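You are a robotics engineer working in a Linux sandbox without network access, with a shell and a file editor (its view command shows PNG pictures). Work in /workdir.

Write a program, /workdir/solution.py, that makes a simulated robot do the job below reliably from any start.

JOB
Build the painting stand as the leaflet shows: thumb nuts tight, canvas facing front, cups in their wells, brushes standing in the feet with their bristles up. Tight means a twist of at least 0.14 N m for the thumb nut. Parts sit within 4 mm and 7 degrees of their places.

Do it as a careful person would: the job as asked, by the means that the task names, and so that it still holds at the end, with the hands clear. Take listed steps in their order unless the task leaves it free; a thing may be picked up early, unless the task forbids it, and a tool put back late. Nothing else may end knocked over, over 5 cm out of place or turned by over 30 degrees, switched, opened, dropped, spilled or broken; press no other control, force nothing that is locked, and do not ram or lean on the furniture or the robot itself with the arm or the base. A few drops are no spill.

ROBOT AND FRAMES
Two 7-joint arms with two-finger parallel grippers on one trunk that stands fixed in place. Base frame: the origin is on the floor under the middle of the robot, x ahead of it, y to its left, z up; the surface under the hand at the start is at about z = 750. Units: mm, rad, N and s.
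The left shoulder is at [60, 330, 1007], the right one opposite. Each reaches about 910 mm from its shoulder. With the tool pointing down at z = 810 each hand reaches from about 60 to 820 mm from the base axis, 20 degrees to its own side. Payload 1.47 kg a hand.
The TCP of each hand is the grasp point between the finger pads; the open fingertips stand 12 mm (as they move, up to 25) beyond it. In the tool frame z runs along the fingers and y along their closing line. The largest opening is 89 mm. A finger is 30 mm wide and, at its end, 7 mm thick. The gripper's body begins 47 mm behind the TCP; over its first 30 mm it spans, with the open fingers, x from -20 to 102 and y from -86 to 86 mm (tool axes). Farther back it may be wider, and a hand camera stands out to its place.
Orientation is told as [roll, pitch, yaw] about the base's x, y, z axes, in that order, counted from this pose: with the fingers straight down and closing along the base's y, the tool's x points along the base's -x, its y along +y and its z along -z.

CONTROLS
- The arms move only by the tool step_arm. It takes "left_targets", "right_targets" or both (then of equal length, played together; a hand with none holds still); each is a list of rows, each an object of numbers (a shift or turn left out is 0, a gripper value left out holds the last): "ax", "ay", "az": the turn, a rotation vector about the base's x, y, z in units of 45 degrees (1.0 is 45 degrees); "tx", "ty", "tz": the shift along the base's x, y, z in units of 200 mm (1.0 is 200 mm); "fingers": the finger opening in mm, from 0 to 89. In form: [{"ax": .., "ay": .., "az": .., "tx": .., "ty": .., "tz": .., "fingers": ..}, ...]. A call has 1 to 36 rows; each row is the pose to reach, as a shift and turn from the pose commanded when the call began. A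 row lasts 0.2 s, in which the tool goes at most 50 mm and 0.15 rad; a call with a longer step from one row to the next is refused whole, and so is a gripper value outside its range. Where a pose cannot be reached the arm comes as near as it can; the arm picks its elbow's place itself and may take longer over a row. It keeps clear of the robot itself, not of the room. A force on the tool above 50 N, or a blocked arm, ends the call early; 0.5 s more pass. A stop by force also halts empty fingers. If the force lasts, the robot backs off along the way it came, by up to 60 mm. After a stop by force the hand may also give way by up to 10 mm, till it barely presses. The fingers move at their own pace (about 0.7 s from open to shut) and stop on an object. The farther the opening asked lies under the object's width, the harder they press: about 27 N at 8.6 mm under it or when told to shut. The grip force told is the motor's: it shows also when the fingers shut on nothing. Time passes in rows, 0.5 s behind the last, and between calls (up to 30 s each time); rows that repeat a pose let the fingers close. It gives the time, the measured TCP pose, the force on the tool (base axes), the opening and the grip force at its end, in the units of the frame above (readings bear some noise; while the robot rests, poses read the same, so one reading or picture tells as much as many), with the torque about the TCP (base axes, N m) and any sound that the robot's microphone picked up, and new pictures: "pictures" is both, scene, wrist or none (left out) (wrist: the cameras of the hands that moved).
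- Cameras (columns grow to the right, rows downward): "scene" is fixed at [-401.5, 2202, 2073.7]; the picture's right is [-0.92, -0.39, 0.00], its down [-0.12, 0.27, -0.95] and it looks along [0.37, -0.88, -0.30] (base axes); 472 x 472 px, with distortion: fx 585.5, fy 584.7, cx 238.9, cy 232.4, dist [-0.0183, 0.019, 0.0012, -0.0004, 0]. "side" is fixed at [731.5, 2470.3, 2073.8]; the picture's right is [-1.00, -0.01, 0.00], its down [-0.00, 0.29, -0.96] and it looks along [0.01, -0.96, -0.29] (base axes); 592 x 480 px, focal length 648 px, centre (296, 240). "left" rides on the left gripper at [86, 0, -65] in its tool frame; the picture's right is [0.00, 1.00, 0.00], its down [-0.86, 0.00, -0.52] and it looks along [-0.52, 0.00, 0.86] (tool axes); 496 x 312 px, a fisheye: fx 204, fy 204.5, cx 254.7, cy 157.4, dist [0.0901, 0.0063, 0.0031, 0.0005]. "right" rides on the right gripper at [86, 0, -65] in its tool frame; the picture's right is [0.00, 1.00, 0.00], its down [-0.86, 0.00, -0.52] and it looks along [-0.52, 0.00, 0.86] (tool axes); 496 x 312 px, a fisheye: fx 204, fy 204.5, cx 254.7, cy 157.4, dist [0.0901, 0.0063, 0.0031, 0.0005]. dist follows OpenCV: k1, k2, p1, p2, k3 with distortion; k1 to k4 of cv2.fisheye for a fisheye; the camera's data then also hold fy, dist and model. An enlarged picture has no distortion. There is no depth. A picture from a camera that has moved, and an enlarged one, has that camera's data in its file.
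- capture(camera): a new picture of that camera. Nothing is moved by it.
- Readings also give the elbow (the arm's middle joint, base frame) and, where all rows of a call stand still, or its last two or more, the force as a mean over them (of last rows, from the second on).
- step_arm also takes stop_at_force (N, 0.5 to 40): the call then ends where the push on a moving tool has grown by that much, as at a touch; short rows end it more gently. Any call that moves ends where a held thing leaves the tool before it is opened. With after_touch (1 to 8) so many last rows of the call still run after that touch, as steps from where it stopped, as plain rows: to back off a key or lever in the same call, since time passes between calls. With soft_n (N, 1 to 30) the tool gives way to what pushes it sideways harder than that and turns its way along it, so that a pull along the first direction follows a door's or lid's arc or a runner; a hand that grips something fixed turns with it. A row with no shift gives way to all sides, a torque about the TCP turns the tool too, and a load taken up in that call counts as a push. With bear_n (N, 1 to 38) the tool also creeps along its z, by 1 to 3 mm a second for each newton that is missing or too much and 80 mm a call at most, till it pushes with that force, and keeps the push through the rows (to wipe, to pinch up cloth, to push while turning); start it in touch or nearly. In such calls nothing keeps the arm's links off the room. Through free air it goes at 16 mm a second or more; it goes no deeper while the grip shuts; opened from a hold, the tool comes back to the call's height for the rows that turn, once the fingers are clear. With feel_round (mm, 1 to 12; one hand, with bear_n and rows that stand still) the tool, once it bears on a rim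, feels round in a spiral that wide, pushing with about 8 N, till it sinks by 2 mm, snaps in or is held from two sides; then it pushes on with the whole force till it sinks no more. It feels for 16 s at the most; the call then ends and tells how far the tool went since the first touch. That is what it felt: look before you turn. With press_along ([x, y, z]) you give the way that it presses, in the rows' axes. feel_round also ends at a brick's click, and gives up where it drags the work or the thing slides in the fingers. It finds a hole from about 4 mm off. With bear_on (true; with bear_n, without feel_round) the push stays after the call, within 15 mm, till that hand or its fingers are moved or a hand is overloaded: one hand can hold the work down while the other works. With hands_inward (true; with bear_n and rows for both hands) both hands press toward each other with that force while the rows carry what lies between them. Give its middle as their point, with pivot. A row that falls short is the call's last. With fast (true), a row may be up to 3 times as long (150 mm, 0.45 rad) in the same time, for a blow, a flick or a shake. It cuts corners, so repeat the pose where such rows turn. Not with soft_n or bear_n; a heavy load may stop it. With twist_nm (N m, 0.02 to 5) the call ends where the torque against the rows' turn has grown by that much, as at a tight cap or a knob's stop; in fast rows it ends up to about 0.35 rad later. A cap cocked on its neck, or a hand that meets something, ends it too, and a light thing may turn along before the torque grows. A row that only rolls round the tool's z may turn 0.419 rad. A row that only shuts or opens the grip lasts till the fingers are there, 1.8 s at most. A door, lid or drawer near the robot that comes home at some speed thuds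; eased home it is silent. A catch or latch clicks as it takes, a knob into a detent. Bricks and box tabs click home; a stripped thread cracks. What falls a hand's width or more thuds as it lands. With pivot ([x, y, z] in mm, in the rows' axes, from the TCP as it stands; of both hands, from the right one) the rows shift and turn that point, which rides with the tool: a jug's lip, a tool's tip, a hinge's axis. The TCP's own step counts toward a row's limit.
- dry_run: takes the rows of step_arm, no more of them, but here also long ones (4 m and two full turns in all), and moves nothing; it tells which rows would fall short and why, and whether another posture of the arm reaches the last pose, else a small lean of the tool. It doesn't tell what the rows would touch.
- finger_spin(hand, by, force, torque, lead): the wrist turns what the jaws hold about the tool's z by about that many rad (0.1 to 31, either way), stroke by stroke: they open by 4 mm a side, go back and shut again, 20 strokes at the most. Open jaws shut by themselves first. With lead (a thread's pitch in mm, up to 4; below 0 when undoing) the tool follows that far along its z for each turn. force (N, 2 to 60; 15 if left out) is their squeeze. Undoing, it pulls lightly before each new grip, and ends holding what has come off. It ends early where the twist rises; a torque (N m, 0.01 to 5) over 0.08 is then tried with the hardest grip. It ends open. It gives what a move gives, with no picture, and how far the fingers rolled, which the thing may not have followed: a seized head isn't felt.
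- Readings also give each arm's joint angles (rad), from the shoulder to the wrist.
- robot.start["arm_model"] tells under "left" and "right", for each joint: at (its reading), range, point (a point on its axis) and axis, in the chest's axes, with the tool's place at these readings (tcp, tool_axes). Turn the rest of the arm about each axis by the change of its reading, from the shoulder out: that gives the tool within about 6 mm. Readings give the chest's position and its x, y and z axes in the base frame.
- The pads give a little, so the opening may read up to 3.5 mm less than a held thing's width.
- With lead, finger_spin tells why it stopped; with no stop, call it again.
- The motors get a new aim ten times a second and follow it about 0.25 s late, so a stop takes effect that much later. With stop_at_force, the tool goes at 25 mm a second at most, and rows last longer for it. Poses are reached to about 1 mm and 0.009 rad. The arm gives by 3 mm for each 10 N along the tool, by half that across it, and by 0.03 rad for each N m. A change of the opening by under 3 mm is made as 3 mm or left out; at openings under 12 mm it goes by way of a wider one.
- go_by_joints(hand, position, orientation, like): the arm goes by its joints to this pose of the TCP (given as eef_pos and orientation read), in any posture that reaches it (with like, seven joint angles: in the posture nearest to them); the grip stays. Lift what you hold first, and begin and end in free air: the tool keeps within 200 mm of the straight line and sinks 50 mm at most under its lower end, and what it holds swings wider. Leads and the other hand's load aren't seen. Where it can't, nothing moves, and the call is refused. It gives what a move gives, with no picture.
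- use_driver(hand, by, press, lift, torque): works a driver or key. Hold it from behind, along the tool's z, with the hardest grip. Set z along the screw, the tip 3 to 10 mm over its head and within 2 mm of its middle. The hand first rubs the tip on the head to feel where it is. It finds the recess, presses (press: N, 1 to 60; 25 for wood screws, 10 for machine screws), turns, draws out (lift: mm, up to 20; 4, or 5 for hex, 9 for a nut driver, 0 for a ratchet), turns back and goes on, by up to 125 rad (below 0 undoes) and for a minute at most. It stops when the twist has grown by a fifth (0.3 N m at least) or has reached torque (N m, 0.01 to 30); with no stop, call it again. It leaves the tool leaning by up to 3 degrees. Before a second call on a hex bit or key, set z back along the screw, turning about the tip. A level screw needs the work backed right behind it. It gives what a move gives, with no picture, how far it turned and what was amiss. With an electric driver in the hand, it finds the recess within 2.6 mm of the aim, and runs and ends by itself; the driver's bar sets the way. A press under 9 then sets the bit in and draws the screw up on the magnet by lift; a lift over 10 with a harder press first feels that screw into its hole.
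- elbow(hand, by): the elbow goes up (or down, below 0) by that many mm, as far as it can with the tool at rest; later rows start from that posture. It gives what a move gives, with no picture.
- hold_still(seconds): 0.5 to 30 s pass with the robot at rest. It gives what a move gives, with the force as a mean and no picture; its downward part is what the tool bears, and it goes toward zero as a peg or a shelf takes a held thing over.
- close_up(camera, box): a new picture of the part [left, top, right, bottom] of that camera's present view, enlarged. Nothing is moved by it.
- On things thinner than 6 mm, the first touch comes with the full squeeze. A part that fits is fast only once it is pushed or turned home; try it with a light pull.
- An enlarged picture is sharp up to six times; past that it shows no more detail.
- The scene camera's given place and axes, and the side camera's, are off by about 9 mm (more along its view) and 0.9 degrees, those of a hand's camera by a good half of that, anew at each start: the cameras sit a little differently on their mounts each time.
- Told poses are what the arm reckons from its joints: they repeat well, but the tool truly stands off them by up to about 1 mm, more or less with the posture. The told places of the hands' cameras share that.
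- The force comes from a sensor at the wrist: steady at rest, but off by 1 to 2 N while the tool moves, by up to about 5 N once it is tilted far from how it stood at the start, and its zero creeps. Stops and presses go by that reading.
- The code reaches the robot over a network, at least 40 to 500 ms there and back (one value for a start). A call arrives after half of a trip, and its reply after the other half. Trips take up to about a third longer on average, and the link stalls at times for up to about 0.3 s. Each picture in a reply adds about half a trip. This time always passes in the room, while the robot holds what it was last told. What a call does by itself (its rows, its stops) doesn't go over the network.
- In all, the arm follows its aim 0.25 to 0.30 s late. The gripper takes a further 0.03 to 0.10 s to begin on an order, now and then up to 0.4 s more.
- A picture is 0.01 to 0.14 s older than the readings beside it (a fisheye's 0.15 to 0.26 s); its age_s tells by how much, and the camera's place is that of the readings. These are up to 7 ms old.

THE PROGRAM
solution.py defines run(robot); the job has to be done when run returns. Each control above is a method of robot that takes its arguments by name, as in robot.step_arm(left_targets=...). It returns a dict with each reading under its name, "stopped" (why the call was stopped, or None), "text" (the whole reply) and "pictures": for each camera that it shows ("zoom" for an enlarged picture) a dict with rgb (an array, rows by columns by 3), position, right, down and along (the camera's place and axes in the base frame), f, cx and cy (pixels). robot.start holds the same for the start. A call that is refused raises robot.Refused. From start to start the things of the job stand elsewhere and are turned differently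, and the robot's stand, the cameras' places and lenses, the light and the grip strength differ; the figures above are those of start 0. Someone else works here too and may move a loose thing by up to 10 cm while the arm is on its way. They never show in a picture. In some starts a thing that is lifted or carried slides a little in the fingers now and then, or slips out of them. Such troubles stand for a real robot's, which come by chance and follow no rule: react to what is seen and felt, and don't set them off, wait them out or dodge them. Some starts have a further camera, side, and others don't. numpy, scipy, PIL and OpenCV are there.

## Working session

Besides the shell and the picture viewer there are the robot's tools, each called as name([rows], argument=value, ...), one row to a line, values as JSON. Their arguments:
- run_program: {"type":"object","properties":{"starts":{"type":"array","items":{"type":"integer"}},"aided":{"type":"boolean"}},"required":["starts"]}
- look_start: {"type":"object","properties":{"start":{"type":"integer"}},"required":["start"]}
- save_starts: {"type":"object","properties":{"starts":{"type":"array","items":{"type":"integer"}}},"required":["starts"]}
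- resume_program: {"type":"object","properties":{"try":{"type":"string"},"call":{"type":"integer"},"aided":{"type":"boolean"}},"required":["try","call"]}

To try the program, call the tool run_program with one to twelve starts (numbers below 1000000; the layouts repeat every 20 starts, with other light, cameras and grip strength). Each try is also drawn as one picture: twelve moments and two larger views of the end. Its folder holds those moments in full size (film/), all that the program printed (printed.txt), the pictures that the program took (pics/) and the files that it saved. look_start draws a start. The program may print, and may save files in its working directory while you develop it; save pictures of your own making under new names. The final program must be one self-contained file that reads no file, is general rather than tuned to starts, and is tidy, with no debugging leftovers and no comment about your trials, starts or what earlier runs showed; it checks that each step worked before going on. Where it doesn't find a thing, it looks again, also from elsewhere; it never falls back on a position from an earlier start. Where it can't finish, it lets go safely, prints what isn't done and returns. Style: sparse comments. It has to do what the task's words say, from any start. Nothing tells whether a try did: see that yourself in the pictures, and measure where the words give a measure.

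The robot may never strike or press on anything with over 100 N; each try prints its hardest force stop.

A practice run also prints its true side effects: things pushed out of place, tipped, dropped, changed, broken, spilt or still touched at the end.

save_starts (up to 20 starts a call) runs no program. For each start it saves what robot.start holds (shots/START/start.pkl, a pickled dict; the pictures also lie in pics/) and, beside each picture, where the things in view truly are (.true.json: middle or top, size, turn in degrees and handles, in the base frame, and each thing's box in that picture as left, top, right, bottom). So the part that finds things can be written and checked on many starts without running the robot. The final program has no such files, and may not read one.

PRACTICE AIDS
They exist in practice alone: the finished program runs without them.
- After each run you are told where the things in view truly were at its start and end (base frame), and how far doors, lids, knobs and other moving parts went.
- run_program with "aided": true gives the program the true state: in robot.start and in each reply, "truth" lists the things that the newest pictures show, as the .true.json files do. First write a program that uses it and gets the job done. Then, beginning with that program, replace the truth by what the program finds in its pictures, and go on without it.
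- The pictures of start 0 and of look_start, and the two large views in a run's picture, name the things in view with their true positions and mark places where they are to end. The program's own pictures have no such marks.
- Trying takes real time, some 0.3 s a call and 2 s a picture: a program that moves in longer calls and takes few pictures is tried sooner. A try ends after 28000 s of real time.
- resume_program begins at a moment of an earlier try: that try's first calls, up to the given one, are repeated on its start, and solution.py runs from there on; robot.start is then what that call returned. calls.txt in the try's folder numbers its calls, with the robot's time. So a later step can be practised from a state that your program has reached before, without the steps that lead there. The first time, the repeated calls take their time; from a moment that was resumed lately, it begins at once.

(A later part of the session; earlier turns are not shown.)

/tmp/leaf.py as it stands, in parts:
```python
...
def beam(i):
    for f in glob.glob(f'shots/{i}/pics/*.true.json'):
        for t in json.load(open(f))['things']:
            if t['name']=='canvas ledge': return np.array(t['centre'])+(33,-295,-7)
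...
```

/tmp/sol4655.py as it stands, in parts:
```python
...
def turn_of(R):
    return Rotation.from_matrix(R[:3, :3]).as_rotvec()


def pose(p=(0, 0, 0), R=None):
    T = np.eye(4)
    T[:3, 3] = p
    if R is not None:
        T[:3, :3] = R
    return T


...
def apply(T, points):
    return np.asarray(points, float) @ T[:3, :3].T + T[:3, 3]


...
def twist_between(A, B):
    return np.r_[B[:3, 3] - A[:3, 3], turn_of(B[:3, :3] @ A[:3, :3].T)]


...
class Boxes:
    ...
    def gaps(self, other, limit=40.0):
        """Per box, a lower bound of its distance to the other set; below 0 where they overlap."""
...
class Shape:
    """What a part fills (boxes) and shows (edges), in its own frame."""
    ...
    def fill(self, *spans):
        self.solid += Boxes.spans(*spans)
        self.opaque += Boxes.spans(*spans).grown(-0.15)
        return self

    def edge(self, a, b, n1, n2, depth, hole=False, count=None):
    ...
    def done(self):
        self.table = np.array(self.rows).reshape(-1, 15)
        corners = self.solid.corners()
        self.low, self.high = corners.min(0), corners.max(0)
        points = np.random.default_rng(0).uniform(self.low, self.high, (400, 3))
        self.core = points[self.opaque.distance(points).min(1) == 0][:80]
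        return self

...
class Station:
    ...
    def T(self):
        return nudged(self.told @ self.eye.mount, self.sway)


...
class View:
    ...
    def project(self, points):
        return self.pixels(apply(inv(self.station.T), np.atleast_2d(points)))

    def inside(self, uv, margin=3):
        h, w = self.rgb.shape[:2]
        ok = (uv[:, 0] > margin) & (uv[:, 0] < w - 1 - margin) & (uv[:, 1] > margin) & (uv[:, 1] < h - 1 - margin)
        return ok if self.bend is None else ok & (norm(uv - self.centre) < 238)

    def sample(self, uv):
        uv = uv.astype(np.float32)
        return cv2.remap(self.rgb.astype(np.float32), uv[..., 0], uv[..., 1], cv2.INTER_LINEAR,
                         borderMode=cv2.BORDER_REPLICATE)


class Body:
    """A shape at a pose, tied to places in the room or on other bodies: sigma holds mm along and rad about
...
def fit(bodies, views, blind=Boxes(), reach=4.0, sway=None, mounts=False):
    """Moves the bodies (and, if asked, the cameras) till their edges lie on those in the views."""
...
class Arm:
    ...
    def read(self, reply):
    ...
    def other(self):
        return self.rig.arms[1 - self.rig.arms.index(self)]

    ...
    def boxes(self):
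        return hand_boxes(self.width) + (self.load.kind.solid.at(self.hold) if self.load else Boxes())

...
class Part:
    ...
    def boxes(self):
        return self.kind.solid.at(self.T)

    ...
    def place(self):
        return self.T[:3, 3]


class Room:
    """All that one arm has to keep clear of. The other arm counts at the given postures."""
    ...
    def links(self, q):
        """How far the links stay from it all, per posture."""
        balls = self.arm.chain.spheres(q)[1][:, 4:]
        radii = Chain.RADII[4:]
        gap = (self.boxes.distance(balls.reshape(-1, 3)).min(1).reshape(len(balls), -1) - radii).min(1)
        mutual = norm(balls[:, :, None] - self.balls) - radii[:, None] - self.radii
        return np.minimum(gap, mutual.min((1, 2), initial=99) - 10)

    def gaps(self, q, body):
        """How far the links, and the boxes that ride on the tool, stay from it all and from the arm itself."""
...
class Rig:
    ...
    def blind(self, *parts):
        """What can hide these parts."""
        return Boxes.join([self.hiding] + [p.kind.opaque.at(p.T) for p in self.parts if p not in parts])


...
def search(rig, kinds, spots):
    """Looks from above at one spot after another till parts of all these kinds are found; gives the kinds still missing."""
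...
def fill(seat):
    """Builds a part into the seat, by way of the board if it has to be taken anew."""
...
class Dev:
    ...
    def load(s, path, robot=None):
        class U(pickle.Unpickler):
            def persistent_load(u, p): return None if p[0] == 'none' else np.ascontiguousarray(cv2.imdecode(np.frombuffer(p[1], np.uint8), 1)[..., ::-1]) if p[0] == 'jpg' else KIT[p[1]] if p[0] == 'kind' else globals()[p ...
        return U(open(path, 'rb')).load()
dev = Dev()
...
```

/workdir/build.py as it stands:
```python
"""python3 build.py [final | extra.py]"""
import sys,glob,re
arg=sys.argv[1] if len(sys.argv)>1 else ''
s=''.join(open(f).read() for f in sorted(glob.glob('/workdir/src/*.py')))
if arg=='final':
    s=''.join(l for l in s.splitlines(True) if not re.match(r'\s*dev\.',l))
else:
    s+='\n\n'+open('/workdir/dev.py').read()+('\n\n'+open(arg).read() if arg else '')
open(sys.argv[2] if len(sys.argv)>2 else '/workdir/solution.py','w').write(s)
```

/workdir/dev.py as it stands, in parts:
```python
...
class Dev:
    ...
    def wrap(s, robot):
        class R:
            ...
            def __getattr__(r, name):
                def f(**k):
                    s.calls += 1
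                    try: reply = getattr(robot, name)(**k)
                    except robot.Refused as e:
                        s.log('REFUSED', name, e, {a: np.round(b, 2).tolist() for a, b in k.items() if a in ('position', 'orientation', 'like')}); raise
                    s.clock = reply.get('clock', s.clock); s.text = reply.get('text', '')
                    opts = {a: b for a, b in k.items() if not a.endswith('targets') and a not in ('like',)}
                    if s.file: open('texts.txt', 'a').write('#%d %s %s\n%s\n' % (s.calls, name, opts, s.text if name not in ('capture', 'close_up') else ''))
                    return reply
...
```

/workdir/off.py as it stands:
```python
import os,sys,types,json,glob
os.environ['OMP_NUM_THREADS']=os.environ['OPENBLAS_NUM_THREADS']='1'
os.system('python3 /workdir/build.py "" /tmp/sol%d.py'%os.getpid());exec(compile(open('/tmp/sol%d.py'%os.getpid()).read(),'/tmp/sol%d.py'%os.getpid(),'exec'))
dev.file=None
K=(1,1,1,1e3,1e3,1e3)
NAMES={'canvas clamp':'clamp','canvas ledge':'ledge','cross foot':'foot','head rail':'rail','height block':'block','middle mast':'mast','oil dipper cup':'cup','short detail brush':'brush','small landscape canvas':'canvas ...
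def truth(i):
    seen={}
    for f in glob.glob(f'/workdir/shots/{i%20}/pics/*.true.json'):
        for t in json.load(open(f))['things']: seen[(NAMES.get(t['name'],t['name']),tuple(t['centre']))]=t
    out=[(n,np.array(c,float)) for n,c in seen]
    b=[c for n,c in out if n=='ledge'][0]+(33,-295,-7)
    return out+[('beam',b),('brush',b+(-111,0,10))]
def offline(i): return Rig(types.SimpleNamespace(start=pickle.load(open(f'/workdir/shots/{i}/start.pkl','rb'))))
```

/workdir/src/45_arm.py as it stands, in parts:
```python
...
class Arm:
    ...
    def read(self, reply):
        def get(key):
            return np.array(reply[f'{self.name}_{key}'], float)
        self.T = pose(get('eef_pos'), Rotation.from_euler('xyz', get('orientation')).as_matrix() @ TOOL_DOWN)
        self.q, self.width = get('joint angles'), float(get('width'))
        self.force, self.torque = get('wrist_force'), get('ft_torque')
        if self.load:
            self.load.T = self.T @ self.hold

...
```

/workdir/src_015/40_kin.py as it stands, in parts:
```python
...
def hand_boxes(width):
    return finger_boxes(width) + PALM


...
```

View /workdir/v/a.png

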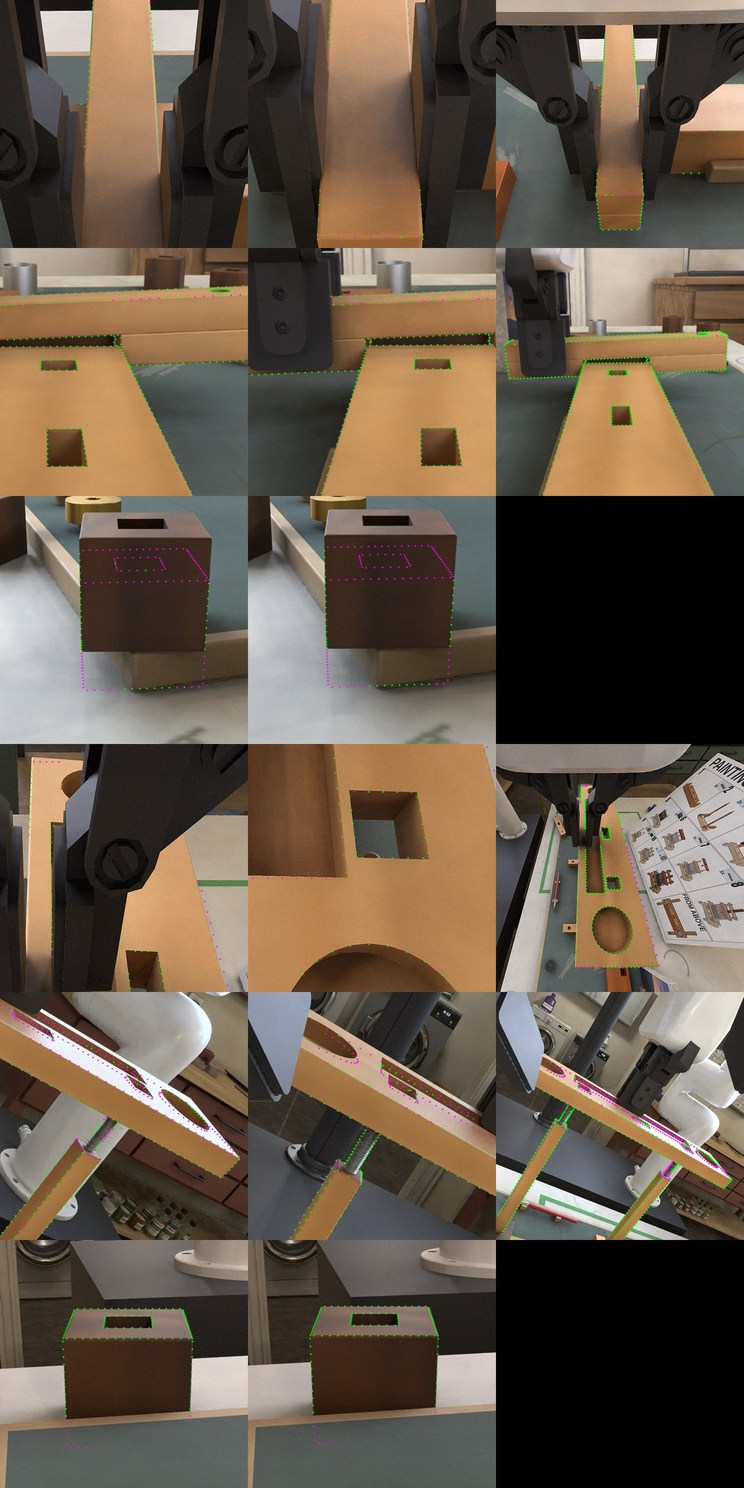

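```bash
cd /workdir && cat > tx.py <<'E'
"""python3 tx.py dir hand first last : poses and forces per call"""
import sys,re
d,h,a,b=sys.argv[1],sys.argv[2],int(sys.argv[3]),int(sys.argv[4])
for blk in open(f'runs/{d}/texts.txt').read().split('\n#'):
    n=int(blk.lstrip('#').split()[0]); head=blk.split('\n')[0]
    g=lambda k:(re.search(h+'_'+k+r': (.*)',blk) or [0,''])[1]
    if a<=n<=b and g('eef_pos') and (len(sys.argv)<6 or re.search(sys.argv[5],head)):
        st=re.search(r'stopped.*',blk)
        print(re.sub(r"[{}']",'',head)[:48],g('eef_pos'),g('orientation'),g('wrist_force'),g('width'),st[0][:70] if st else '')
E
python3 tx.py 016_start3 right 228 352 'bear|stop_at' | cut -c1-135; cat > /tmp/t.py <<'E'
exec(open('off.py').read())
plan,views=dev.load('runs/016_start8/k0329_take.pkl')
arm,part=plan.arm,plan.part
at=pose((4.63+1.83,-.98+.81,7.09-1.36))@plan.start@plan.grasp
hb=hand_boxes(42).at(at)
print(hb.gaps(Room(arm,[part]).things).round(1)); print(hb.gaps(part.boxes).round(1), part.place, arm.rig.middle, hb.centre[hb.gaps(Room(arm,[part]).things).argmin()])
print([(p.kind.name,p.place.round()) for p in arm.rig.parts if p.place[1]<-380])
E
python3 /tmp/t.py; sed -n '/^OPEN/,/^class/p' src/40_kin.py | head -60
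```

```text
229 step_arm stop_at_force: 3.5 [577.3, -28.7, 810.1] [-0.006, -0.009, 3.138] [0.1, -0.2, 0.0] 18.0 stopped in row 13 (right hand): the
230 step_arm bear_n: 3.5, press_along: [0, 0, -1 [577.1, -28.1, 809.8] [-0.007, -0.009, 3.136] [0.9, 1.2, 2.3] 18.0 
232 step_arm stop_at_force: 3.5 [576.8, -28.7, 809.4] [-0.004, -0.009, 3.138] [0.0, 0.1, 0.7] 18.0 stopped in row 2 (right hand): the f
258 step_arm stop_at_force: 3.5 [577.2, -28.6, 809.4] [-0.011, 0.019, -3.14] [-0.2, 0.2, 0.4] 18.0 stopped in row 2 (right hand): the f
259 step_arm bear_n: 3.5, press_along: [0, 0, -1 [577.4, -29.0, 809.1] [-0.011, 0.018, -3.14] [-0.3, -0.2, 2.8] 18.0 
261 step_arm stop_at_force: 4.5 [577.2, -29.0, 808.7] [-0.01, 0.019, -3.14] [0.2, -0.1, 0.8] 18.0 stopped in row 3 (right hand): the fo
287 step_arm stop_at_force: 4.5 [576.8, -28.8, 809.5] [-0.018, 0.051, -3.14] [-0.9, -0.2, 0.3] 18.0 stopped in row 2 (right hand): the 
288 step_arm bear_n: 3.5, press_along: [0, 0, -1 [576.6, -28.3, 809.0] [-0.019, 0.049, -3.139] [-0.2, 0.2, 2.6] 18.0 
290 step_arm stop_at_force: 5.5 [576.6, -28.3, 808.6] [-0.017, 0.05, -3.14] [-0.1, -0.5, 0.6] 18.0 stopped in row 3 (right hand): the f
317 step_arm stop_at_force: 5.5 [576.4, -29.1, 809.3] [-0.018, 0.08, -3.14] [-0.3, 0.0, 0.2] 18.0 stopped in row 3 (right hand): the fo
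318 step_arm bear_n: 3.5, press_along: [0, 0, -1 [576.7, -29.0, 801.4] [-0.018, 0.08, -3.138] [-0.4, -0.5, -0.2] 18.0 
320 step_arm stop_at_force: 6.5 [576.6, -28.9, 792.5] [-0.016, 0.079, -3.14] [-0.9, -0.4, 2.0] 18.0 stopped in row 13 (right hand): the
321 step_arm bear_n: 3.5, press_along: [0, 0, -1 [576.1, -29.2, 792.5] [-0.016, 0.082, -3.14] [0.6, 0.0, 0.9] 18.0 
323 step_arm stop_at_force: 3.5 [576.1, -29.1, 792.5] [-0.016, 0.082, -3.14] [0.1, -0.3, 0.7] 18.0 stopped in row 4 (right hand): the f
349 step_arm stop_at_force: 3.5 [571.7, -29.6, 790.8] [-0.023, 0.263, 3.136] [0.2, 0.2, 0.6] 18.0 stopped in row 6 (right hand): the fo
[ 3.9 11.2  7.1 11.3 30.9 30.9 37.8 40.  40.  40.  40.  15.4 31.3]
[ 5.9  4.1  5.9  4.1 26.7 26.7 40.  40.  40.  40.  40.  40.  40. ] [ 368.65 -482.06  764.95] [524.03 -79.8  761.97] [ 382.75 -458.42  775.34]
[('block', array([ 369., -482.,  765.])), ('nut', array([ 401., -397.,  769.])), ('cup', array([ 550., -465.,  776.])), ('cup', array([ 604., -450.,  776.]))]
OPEN = 89.0


def tip_of(width):
    """How far the fingertips stand beyond the TCP; they swing on links of 55 mm."""
    return 12 + np.sqrt(55 ** 2 - (width / 2 - 9) ** 2) - 42


def finger_boxes(width):
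    tip, w = tip_of(width), width / 2
    spans = [((-15.5, 15.5), (w, w + 7.5), (tip - 10, tip)), ((-15.5, 15.5), (w, w + 14), (tip - 39, tip - 9)),
             ((-15.5, 15.5), (min(w + 1, 30), w + 22), (tip - 68, tip - 39)), ((-9, 9), (w + 10, w + 43), (tip - 100, tip - 54))]
    return Boxes.spans(*[(x, (side * y[0], side * y[1]), z) for x, y, z in spans for side in (-1, 1)])


PALM = (Boxes.spans(((-27, 27), (-52, 52), (-90, -46)), ((-37, 37), (-50, 56), (-175, -90)),
                    ((-57, -30), (-17, 17), (-118, -81)))
        + Boxes([(0, 0, -15)], [(13, 13, 13)]).at(CAMERA) + Boxes([(58, 0, -106)], [(34, 6, 6)], [turn(-32 * DEG * Y)]))


def hand_boxes(width):
    return finger_boxes(width) + PALM


def blind_boxes(width):
    """What the hand hides from its own camera."""
    return finger_boxes(width).grown(0.5) + PALM[[0]]


def placed(boxes, poses):
    """The boxes at each of many poses."""
    R = poses[:, :3, :3]
    return Boxes(boxes.centre @ R.transpose(0, 2, 1) + poses[:, None, :3, 3], np.tile(boxes.half, (len(poses), 1)),
                 (R[:, None] @ boxes.axes).reshape(-1, 3, 3))


def gaps_at(boxes, poses, obstacles, limit=30.0):
    """Per pose and box, the distance to the obstacles."""
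    return np.concatenate([placed(boxes, poses[i:i + 100]).gaps(obstacles, limit) for i in range(0, len(poses), 100)]
                          + [np.zeros(0)]).reshape(len(poses), len(boxes))


class Chain:
```

```bash
cd /workdir && cat > /tmp/t.py <<'E'
exec(open('off.py').read())
for s in (3,6,8,11):
    rig,sights=dev.load(sorted(glob.glob(f'runs/016_start{s}/k*survey.pkl'))[0])
    views=sum(sights,[]); out=[]
    for name,a,b,n in (('x-',(-126,-415),(-126,425),-X),('x+',(126,-415),(126,425),X),('y-',(-126,-415),(126,-415),-Y),('y+',(-126,425),(126,425),Y)):
        sh=Shape('beech',8); sh.edge((*a,0),(*b,0),Z,n,12); sh.fill(((-1,1),(-1,1),(-9,-8))); sh.done()
        body=Body(sh,rig.beam.T,(5,5,.01,1e-5,1e-5,.01)); fit([body],views,rig.blind(),6)
        tw=twist_between(rig.beam.T,body.T); mid=np.r_[(np.array(a)+b)/2,0]
        out.append('%s %.1f yaw%.0f s%.2f'%(name,(apply(body.T,mid)-apply(rig.beam.T,mid))@n,tw[5]*1e3,body.score))
    print(s,rig.beam.place,'yaw %.1f'%(turn_of(rig.beam.T)[2]*1e3),out)
E
python3 /tmp/t.py; python3 tx.py 016_start8 right 330 349 | cut -c1-200 | head -4;python3 tx.py 016_start8 right 345 352 | cut -c1-220; for s in 6 8; do grep -h "stopped" runs/016_start$s/texts.txt | grep -v "force on\|twist" | cut -c1-200; done
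```

```text
3 [524.15  70.59 761.99] yaw 0.4 ['x- 2.6 yaw-1 s0.13', 'x+ 3.6 yaw-2 s0.35', 'y- 0.6 yaw6 s0.09', 'y+ 2.6 yaw-0 s0.11']
6 [423.47  21.08 762.12] yaw 0.3 ['x- 3.1 yaw-0 s0.16', 'x+ 3.0 yaw-2 s0.31', 'y- -0.2 yaw-2 s0.05', 'y+ 1.3 yaw2 s0.14']
8 [524.03 -79.8  761.97] yaw 1.0 ['x- 1.4 yaw2 s0.14', 'x+ 3.9 yaw-2 s0.32', 'y- -0.7 yaw-2 s0.05', 'y+ -1.2 yaw3 s0.05']
11 [424.92  70.   761.71] yaw -0.6 ['x- 2.9 yaw-0 s0.16', 'x+ 3.7 yaw-2 s0.34', 'y- 0.0 yaw-4 s0.04', 'y+ -1.1 yaw3 s0.03']
330 step_arm  [412.6, -488.2, 819.2] [0.002, -0.656, 2.976] [0.2, -0.7, 1.2] 42.3 
331 step_arm  [396.0, -485.6, 798.0] [0.002, -0.656, 2.976] [0.1, -0.8, 0.6] 42.3 
332 step_arm stop_at_force: 7 [389.8, -484.7, 790.2] [0.0, -0.656, 2.976] [0.2, -0.4, 1.3] 42.3 stopped in row 1 (right hand): the force on the tool changed by as muc
333 step_arm  [412.7, -487.9, 818.7] [0.003, -0.646, 2.974] [-0.1, -0.7, 0.6] 42.3 
345 step_arm  [362.3, -525.8, 823.7] [0.0, -0.653, 1.405] [-0.2, -0.2, 0.4] 41.6 
346 step_arm  [365.3, -509.9, 802.1] [0.002, -0.654, 1.405] [0.0, 0.0, 0.9] 41.6 
347 step_arm stop_at_force: 7 [367.9, -500.3, 789.9] [-0.007, -0.653, 1.409] [-0.6, -0.5, 6.7] 41.6 
348 step_arm  [369.7, -501.0, 790.9] [-0.012, -0.646, 1.41] [2.8, -1.8, 6.5] 32.4 
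349 step_arm  [367.0, -499.1, 828.5] [0.002, -0.648, 1.403] [-0.6, -0.3, 0.4] 32.4 
350 go_by_joints hand: right, position: [524.782 [513.0, -339.3, 1004.5] [-0.007, -0.614, 1.52] [0.0, 4.2, 2.7] 22.8 stopped (right hand): the held thing left the tool; the commanded pose
351 step_arm  [511.5, -348.2, 998.8] [0.0, -0.616, 1.501] [0.4, -0.3, 0.7] 88.3 
352 go_by_joints hand: right, position: [543.146 [543.5, -292.1, 1055.2] [-0.38, 0.077, -2.566] [0.1, -0.8, 0.6] 88.3 
stopped (left hand): the held thing left the tool; the commanded pose is now the measured one
stopped (right hand): the held thing left the tool; the commanded pose is now the measured one
stopped (right hand): the held thing left the tool; the commanded pose is now the measured one
stopped in row 36 (left hand): the held thing left the tool; the commanded pose is now the measured one
```

```bash
cd /workdir && cat > /tmp/t.py <<'E'
exec(open('off.py').read())
rig,sights=dev.load(sorted(glob.glob(f'runs/016_start3/k*survey.pkl'))[0])
for name,k,base,d in (('y+',1,(20,425,0),Y),('y-',3,(30,-415,0),-Y),('x-',1,(-126,380,0),-X),('x+',1,(126,200,0),X)):
    P=apply(rig.beam.T,np.array(base)+np.arange(-8,10)[:,None]*d)
    for v in sights[k]:
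        uv=v.project(P)
        if v.inside(uv).all(): print(name,v.station.T[:2,3].round(),v.sample(uv[None])[0][:,0].astype(int).tolist());break
rig,seats=dev.load(glob.glob('runs/016_start11/k*left_brush.pkl')[0])
arm=rig.arms[0]; room=Room(arm)
print(arm.width,arm.T[:3,3]-rig.middle,arm.T[:3,2],arm.q,room.gaps(arm.q[None],arm.boxes),room.links(arm.q[None]),arm.boxes.at(arm.T).gaps(room.boxes).round())
print(arm.other.T[:3,3],arm.other.q,arm.chain.low,arm.chain.high)
E
python3 /tmp/t.py; sed -n '/^class Chain/,$p' src/40_kin.py
```

```text
y+ [502. 465.] [76, 78, 78, 79, 81, 84, 81, 79, 80, 80, 82, 82, 80, 81, 82, 97, 143, 162]
y- [ 502. -320.] [75, 77, 79, 79, 78, 79, 82, 83, 84, 89, 90, 91, 90, 89, 93, 97, 94, 96]
x- [502. 465.] [85, 87, 86, 87, 88, 87, 85, 85, 85, 85, 124, 170, 166, 170, 168, 167, 134, 123]
x+ [502. 465.] [129, 164, 173, 172, 172, 174, 175, 174, 175, 178, 178, 181, 169, 122, 89, 92, 92, 94]
88.9 [-94.62  47.    95.69] [ 0.43  0.75 -0.49] [ 1.16  0.26  0.01  2.28 -0.78  1.46  2.67] [9.53] [46.06] [40. 15. 40. 14. 40. 20. 40. 10. 34. 39. 40. 40. 40.]
[ 299.7 -400.4 1091.4] [ 0.25 -0.83 -0.31  2.31 -0.23  1.64  1.07] [-3.05 -2.02 -3.05 -0.05 -3.05 -1.3  -3.05] [3.05 2.06 3.05 2.95 3.05 2.6  3.05]
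class Chain:
    """Kinematics of one arm, for many postures at once."""

    RADII = np.array([65, 65, 65, 65, 72, 66, 58, 56, 56, 58, 62, 68, 56, 44, 42, 42.0])
    EASY = np.array([0.7, -0.3, -0.3, 2.0, 0.0, 1.3, 0.0])

    def __init__(self, model, chest):
        self.at = np.array(model['at'])
        self.low, self.high = np.array(model['range']).T
        self.low[5], self.high[5], self.high[3] = max(self.low[5], -1.3), min(self.high[5], 2.6), min(self.high[3], 2.95)
        self.point = apply(chest, model['point'])
        self.axis = unit(model['axis']) @ chest[:3, :3].T
        self.home = chest @ pose(model['tcp'], np.array(model['tool_axes']).T)
        self.skew = cross(np.eye(3)[None], self.axis[:, None])

    def forward(self, q):
        d = (np.atleast_2d(q) - self.at)[..., None, None]
        turns = np.eye(3) + np.sin(d) * self.skew + (1 - np.cos(d)) * (self.skew @ self.skew)
        R, t = np.tile(np.eye(3), (len(d), 1, 1)), np.zeros((len(d), 3))
        points, axes = np.empty((2, len(d), 7, 3))
        for j in range(7):
            points[:, j], axes[:, j] = R @ self.point[j] + t, R @ self.axis[j]
            R = R @ turns[:, j]
            t = points[:, j] - R @ self.point[j]
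        T = np.tile(np.eye(4), (len(d), 1, 1))
        T[:, :3, :3], T[:, :3, 3] = R @ self.home[:3, :3], R @ self.home[:3, 3] + t
        return T, points, axes

    def spheres(self, q):
        """Tool poses, and the centres of spheres that cover the links."""
        T, p, a = self.forward(q)
        shoulder, upper, elbow, wrist = p[:, 0], p[:, 2], p[:, 3], p[:, 4]
        fore = wrist + a[:, 4] * ((elbow - wrist) * a[:, 4]).sum(1, keepdims=True)
        back = [T[:, :3, 3] - d * T[:, :3, 2] for d in (255, 220, 190)]
        return T, np.stack([shoulder + s * (upper - shoulder) for s in (0, 0.3, 0.6, 0.9)] + [elbow]
                           + [fore + s * (wrist - fore) for s in np.linspace(0, 1, 7)] + [(wrist + back[0]) / 2] + back, 1)

    def jacobian(self, q):
        T, p, a = self.forward(q)
        return T, np.concatenate([cross(a, T[:, None, :3, 3] - p) / 300, a], 2).transpose(0, 2, 1)

    def solve(self, goals, q, steps=30, ease=0.0):
        """Postures for the goals, from q on by least motion; ease also relaxes them."""
        q = np.array(q, float)
        for step in range(steps + 1):
            T, J = self.jacobian(q)
            error = np.c_[(goals[:, :3, 3] - T[:, :3, 3]) / 300,
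                          Rotation.from_matrix(goals[:, :3, :3] @ T[:, :3, :3].transpose(0, 2, 1)).as_rotvec()]
            if step == steps or (not ease and norm(error).max() < 1e-3):
                break
            drift = np.zeros_like(q)
            if ease and step < steps - 4:
                drift = np.clip(-ease * (self.strain(q + 1e-4, False) - self.strain(q, False)) / 1e-4, -0.2, 0.2)
            rest = error - (J @ drift[..., None])[..., 0]
            change = drift + (J.transpose(0, 2, 1) @ np.linalg.solve(
                J @ J.transpose(0, 2, 1) + 2e-3 * np.eye(6), rest[..., None]))[..., 0]
            q = np.clip(q + change / np.maximum(np.abs(change).max(1, keepdims=True) / 0.5, 1), self.low, self.high)
        return q, norm(error) < 4e-3

    def strain(self, q, total=True):
        room = np.minimum(q - self.low, self.high - q)
        each = 3 * np.exp(-room / 0.18) + (q - self.EASY) ** 2 * (0.06, 0.1, 0.1, 0.03, 0.04, 0.05, 0)
        return each.sum(-1) if total else each

    def postures(self, goals, near):
        """Several postures for each goal, with their costs."""
        seeds = [near] + [np.r_[arm, wrist, roll] for arm in ((0.7, -0.3, -0.3, 2.0), (0.0, 0.6, -0.9, 1.6))
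                          for wrist in ((0, 1.3), (1.3, 1.0), (-1.3, 1.0), (0, -0.5)) for roll in (-1.7, 1.7)]
        q, ok = self.solve(np.repeat(goals, len(seeds), 0), np.tile(seeds, (len(goals), 1)), 32, 0.6)
        agility = np.linalg.svd(self.jacobian(q)[1], compute_uv=False)[:, -1]
        cost = np.where(ok, self.strain(q) + np.maximum(0.3 / (agility + 0.01) - 1.2, 0), np.inf)
        return q.reshape(len(goals), -1, 7), cost.reshape(len(goals), -1)

    def follow(self, poses, q):
        """The postures that rows through these poses would lead to from each q, and whether they do."""
        path, good = [], np.ones(len(q), bool)
        for T in poses:
            q, ok = self.solve(np.broadcast_to(T, (len(q), 4, 4)), q, 8)
            good &= ok & (np.minimum(q - self.low, self.high - q).min(1) > 0.1)
            path.append(q)
        return np.stack(path, 1), good


def between(A, B, step=30.0, swing=0.13):
    """Poses from A (left out) to B."""
    twist = twist_between(A, B)
    count = int(max(np.ceil(norm(twist[:3]) / step), np.ceil(norm(twist[3:]) / swing), 1))
    return [nudged(A, twist * (k + 1) / count) for k in range(count)]


def raised(T, by):
    return pose(by * Z) @ T
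```

```bash
cd /workdir && cat > /tmp/t.py <<'E'
exec(open('off.py').read())
for s in (3,11):
  rig,sights=dev.load(sorted(glob.glob(f'runs/016_start{s}/k*survey.pkl'))[0])
  for name,k,base,d in (('y+',1,(20,0,0),Y),('y-',3,(-30,0,0),-Y),('x-',1,(0,330,0),-X),('x+',1,(0,150,0),X)):
    r=np.arange(412,452) if d[1] else np.arange(112,142)
    P=apply(rig.beam.T,np.array(base)+r[:,None]*d)
    for v in sights[k]:
        uv=v.project(P)
        if v.inside(uv).all():
            c=v.sample(uv[None])[0]; wood=r[(c[:,0]>1.25*c[:,2])&(c[:,0]>1.12*c[:,1])]
            print(s,name,(v.station.T[:2,3]-rig.middle[:2]).round(),wood.min(initial=999),wood.max(initial=0));break
E
python3 /tmp/t.py
```

```text
3 y+ [-22. 395.] 433 438
3 y- [ -22. -391.] 434 443
3 x- [-22. 395.] 129 133
3 x+ [-22. 395.] 131 137
11 y+ [-22. 392.] 435 439
11 y- [ -22. -393.] 412 442
11 x- [-22. 392.] 129 133
11 x+ [-22. 392.] 133 135
```

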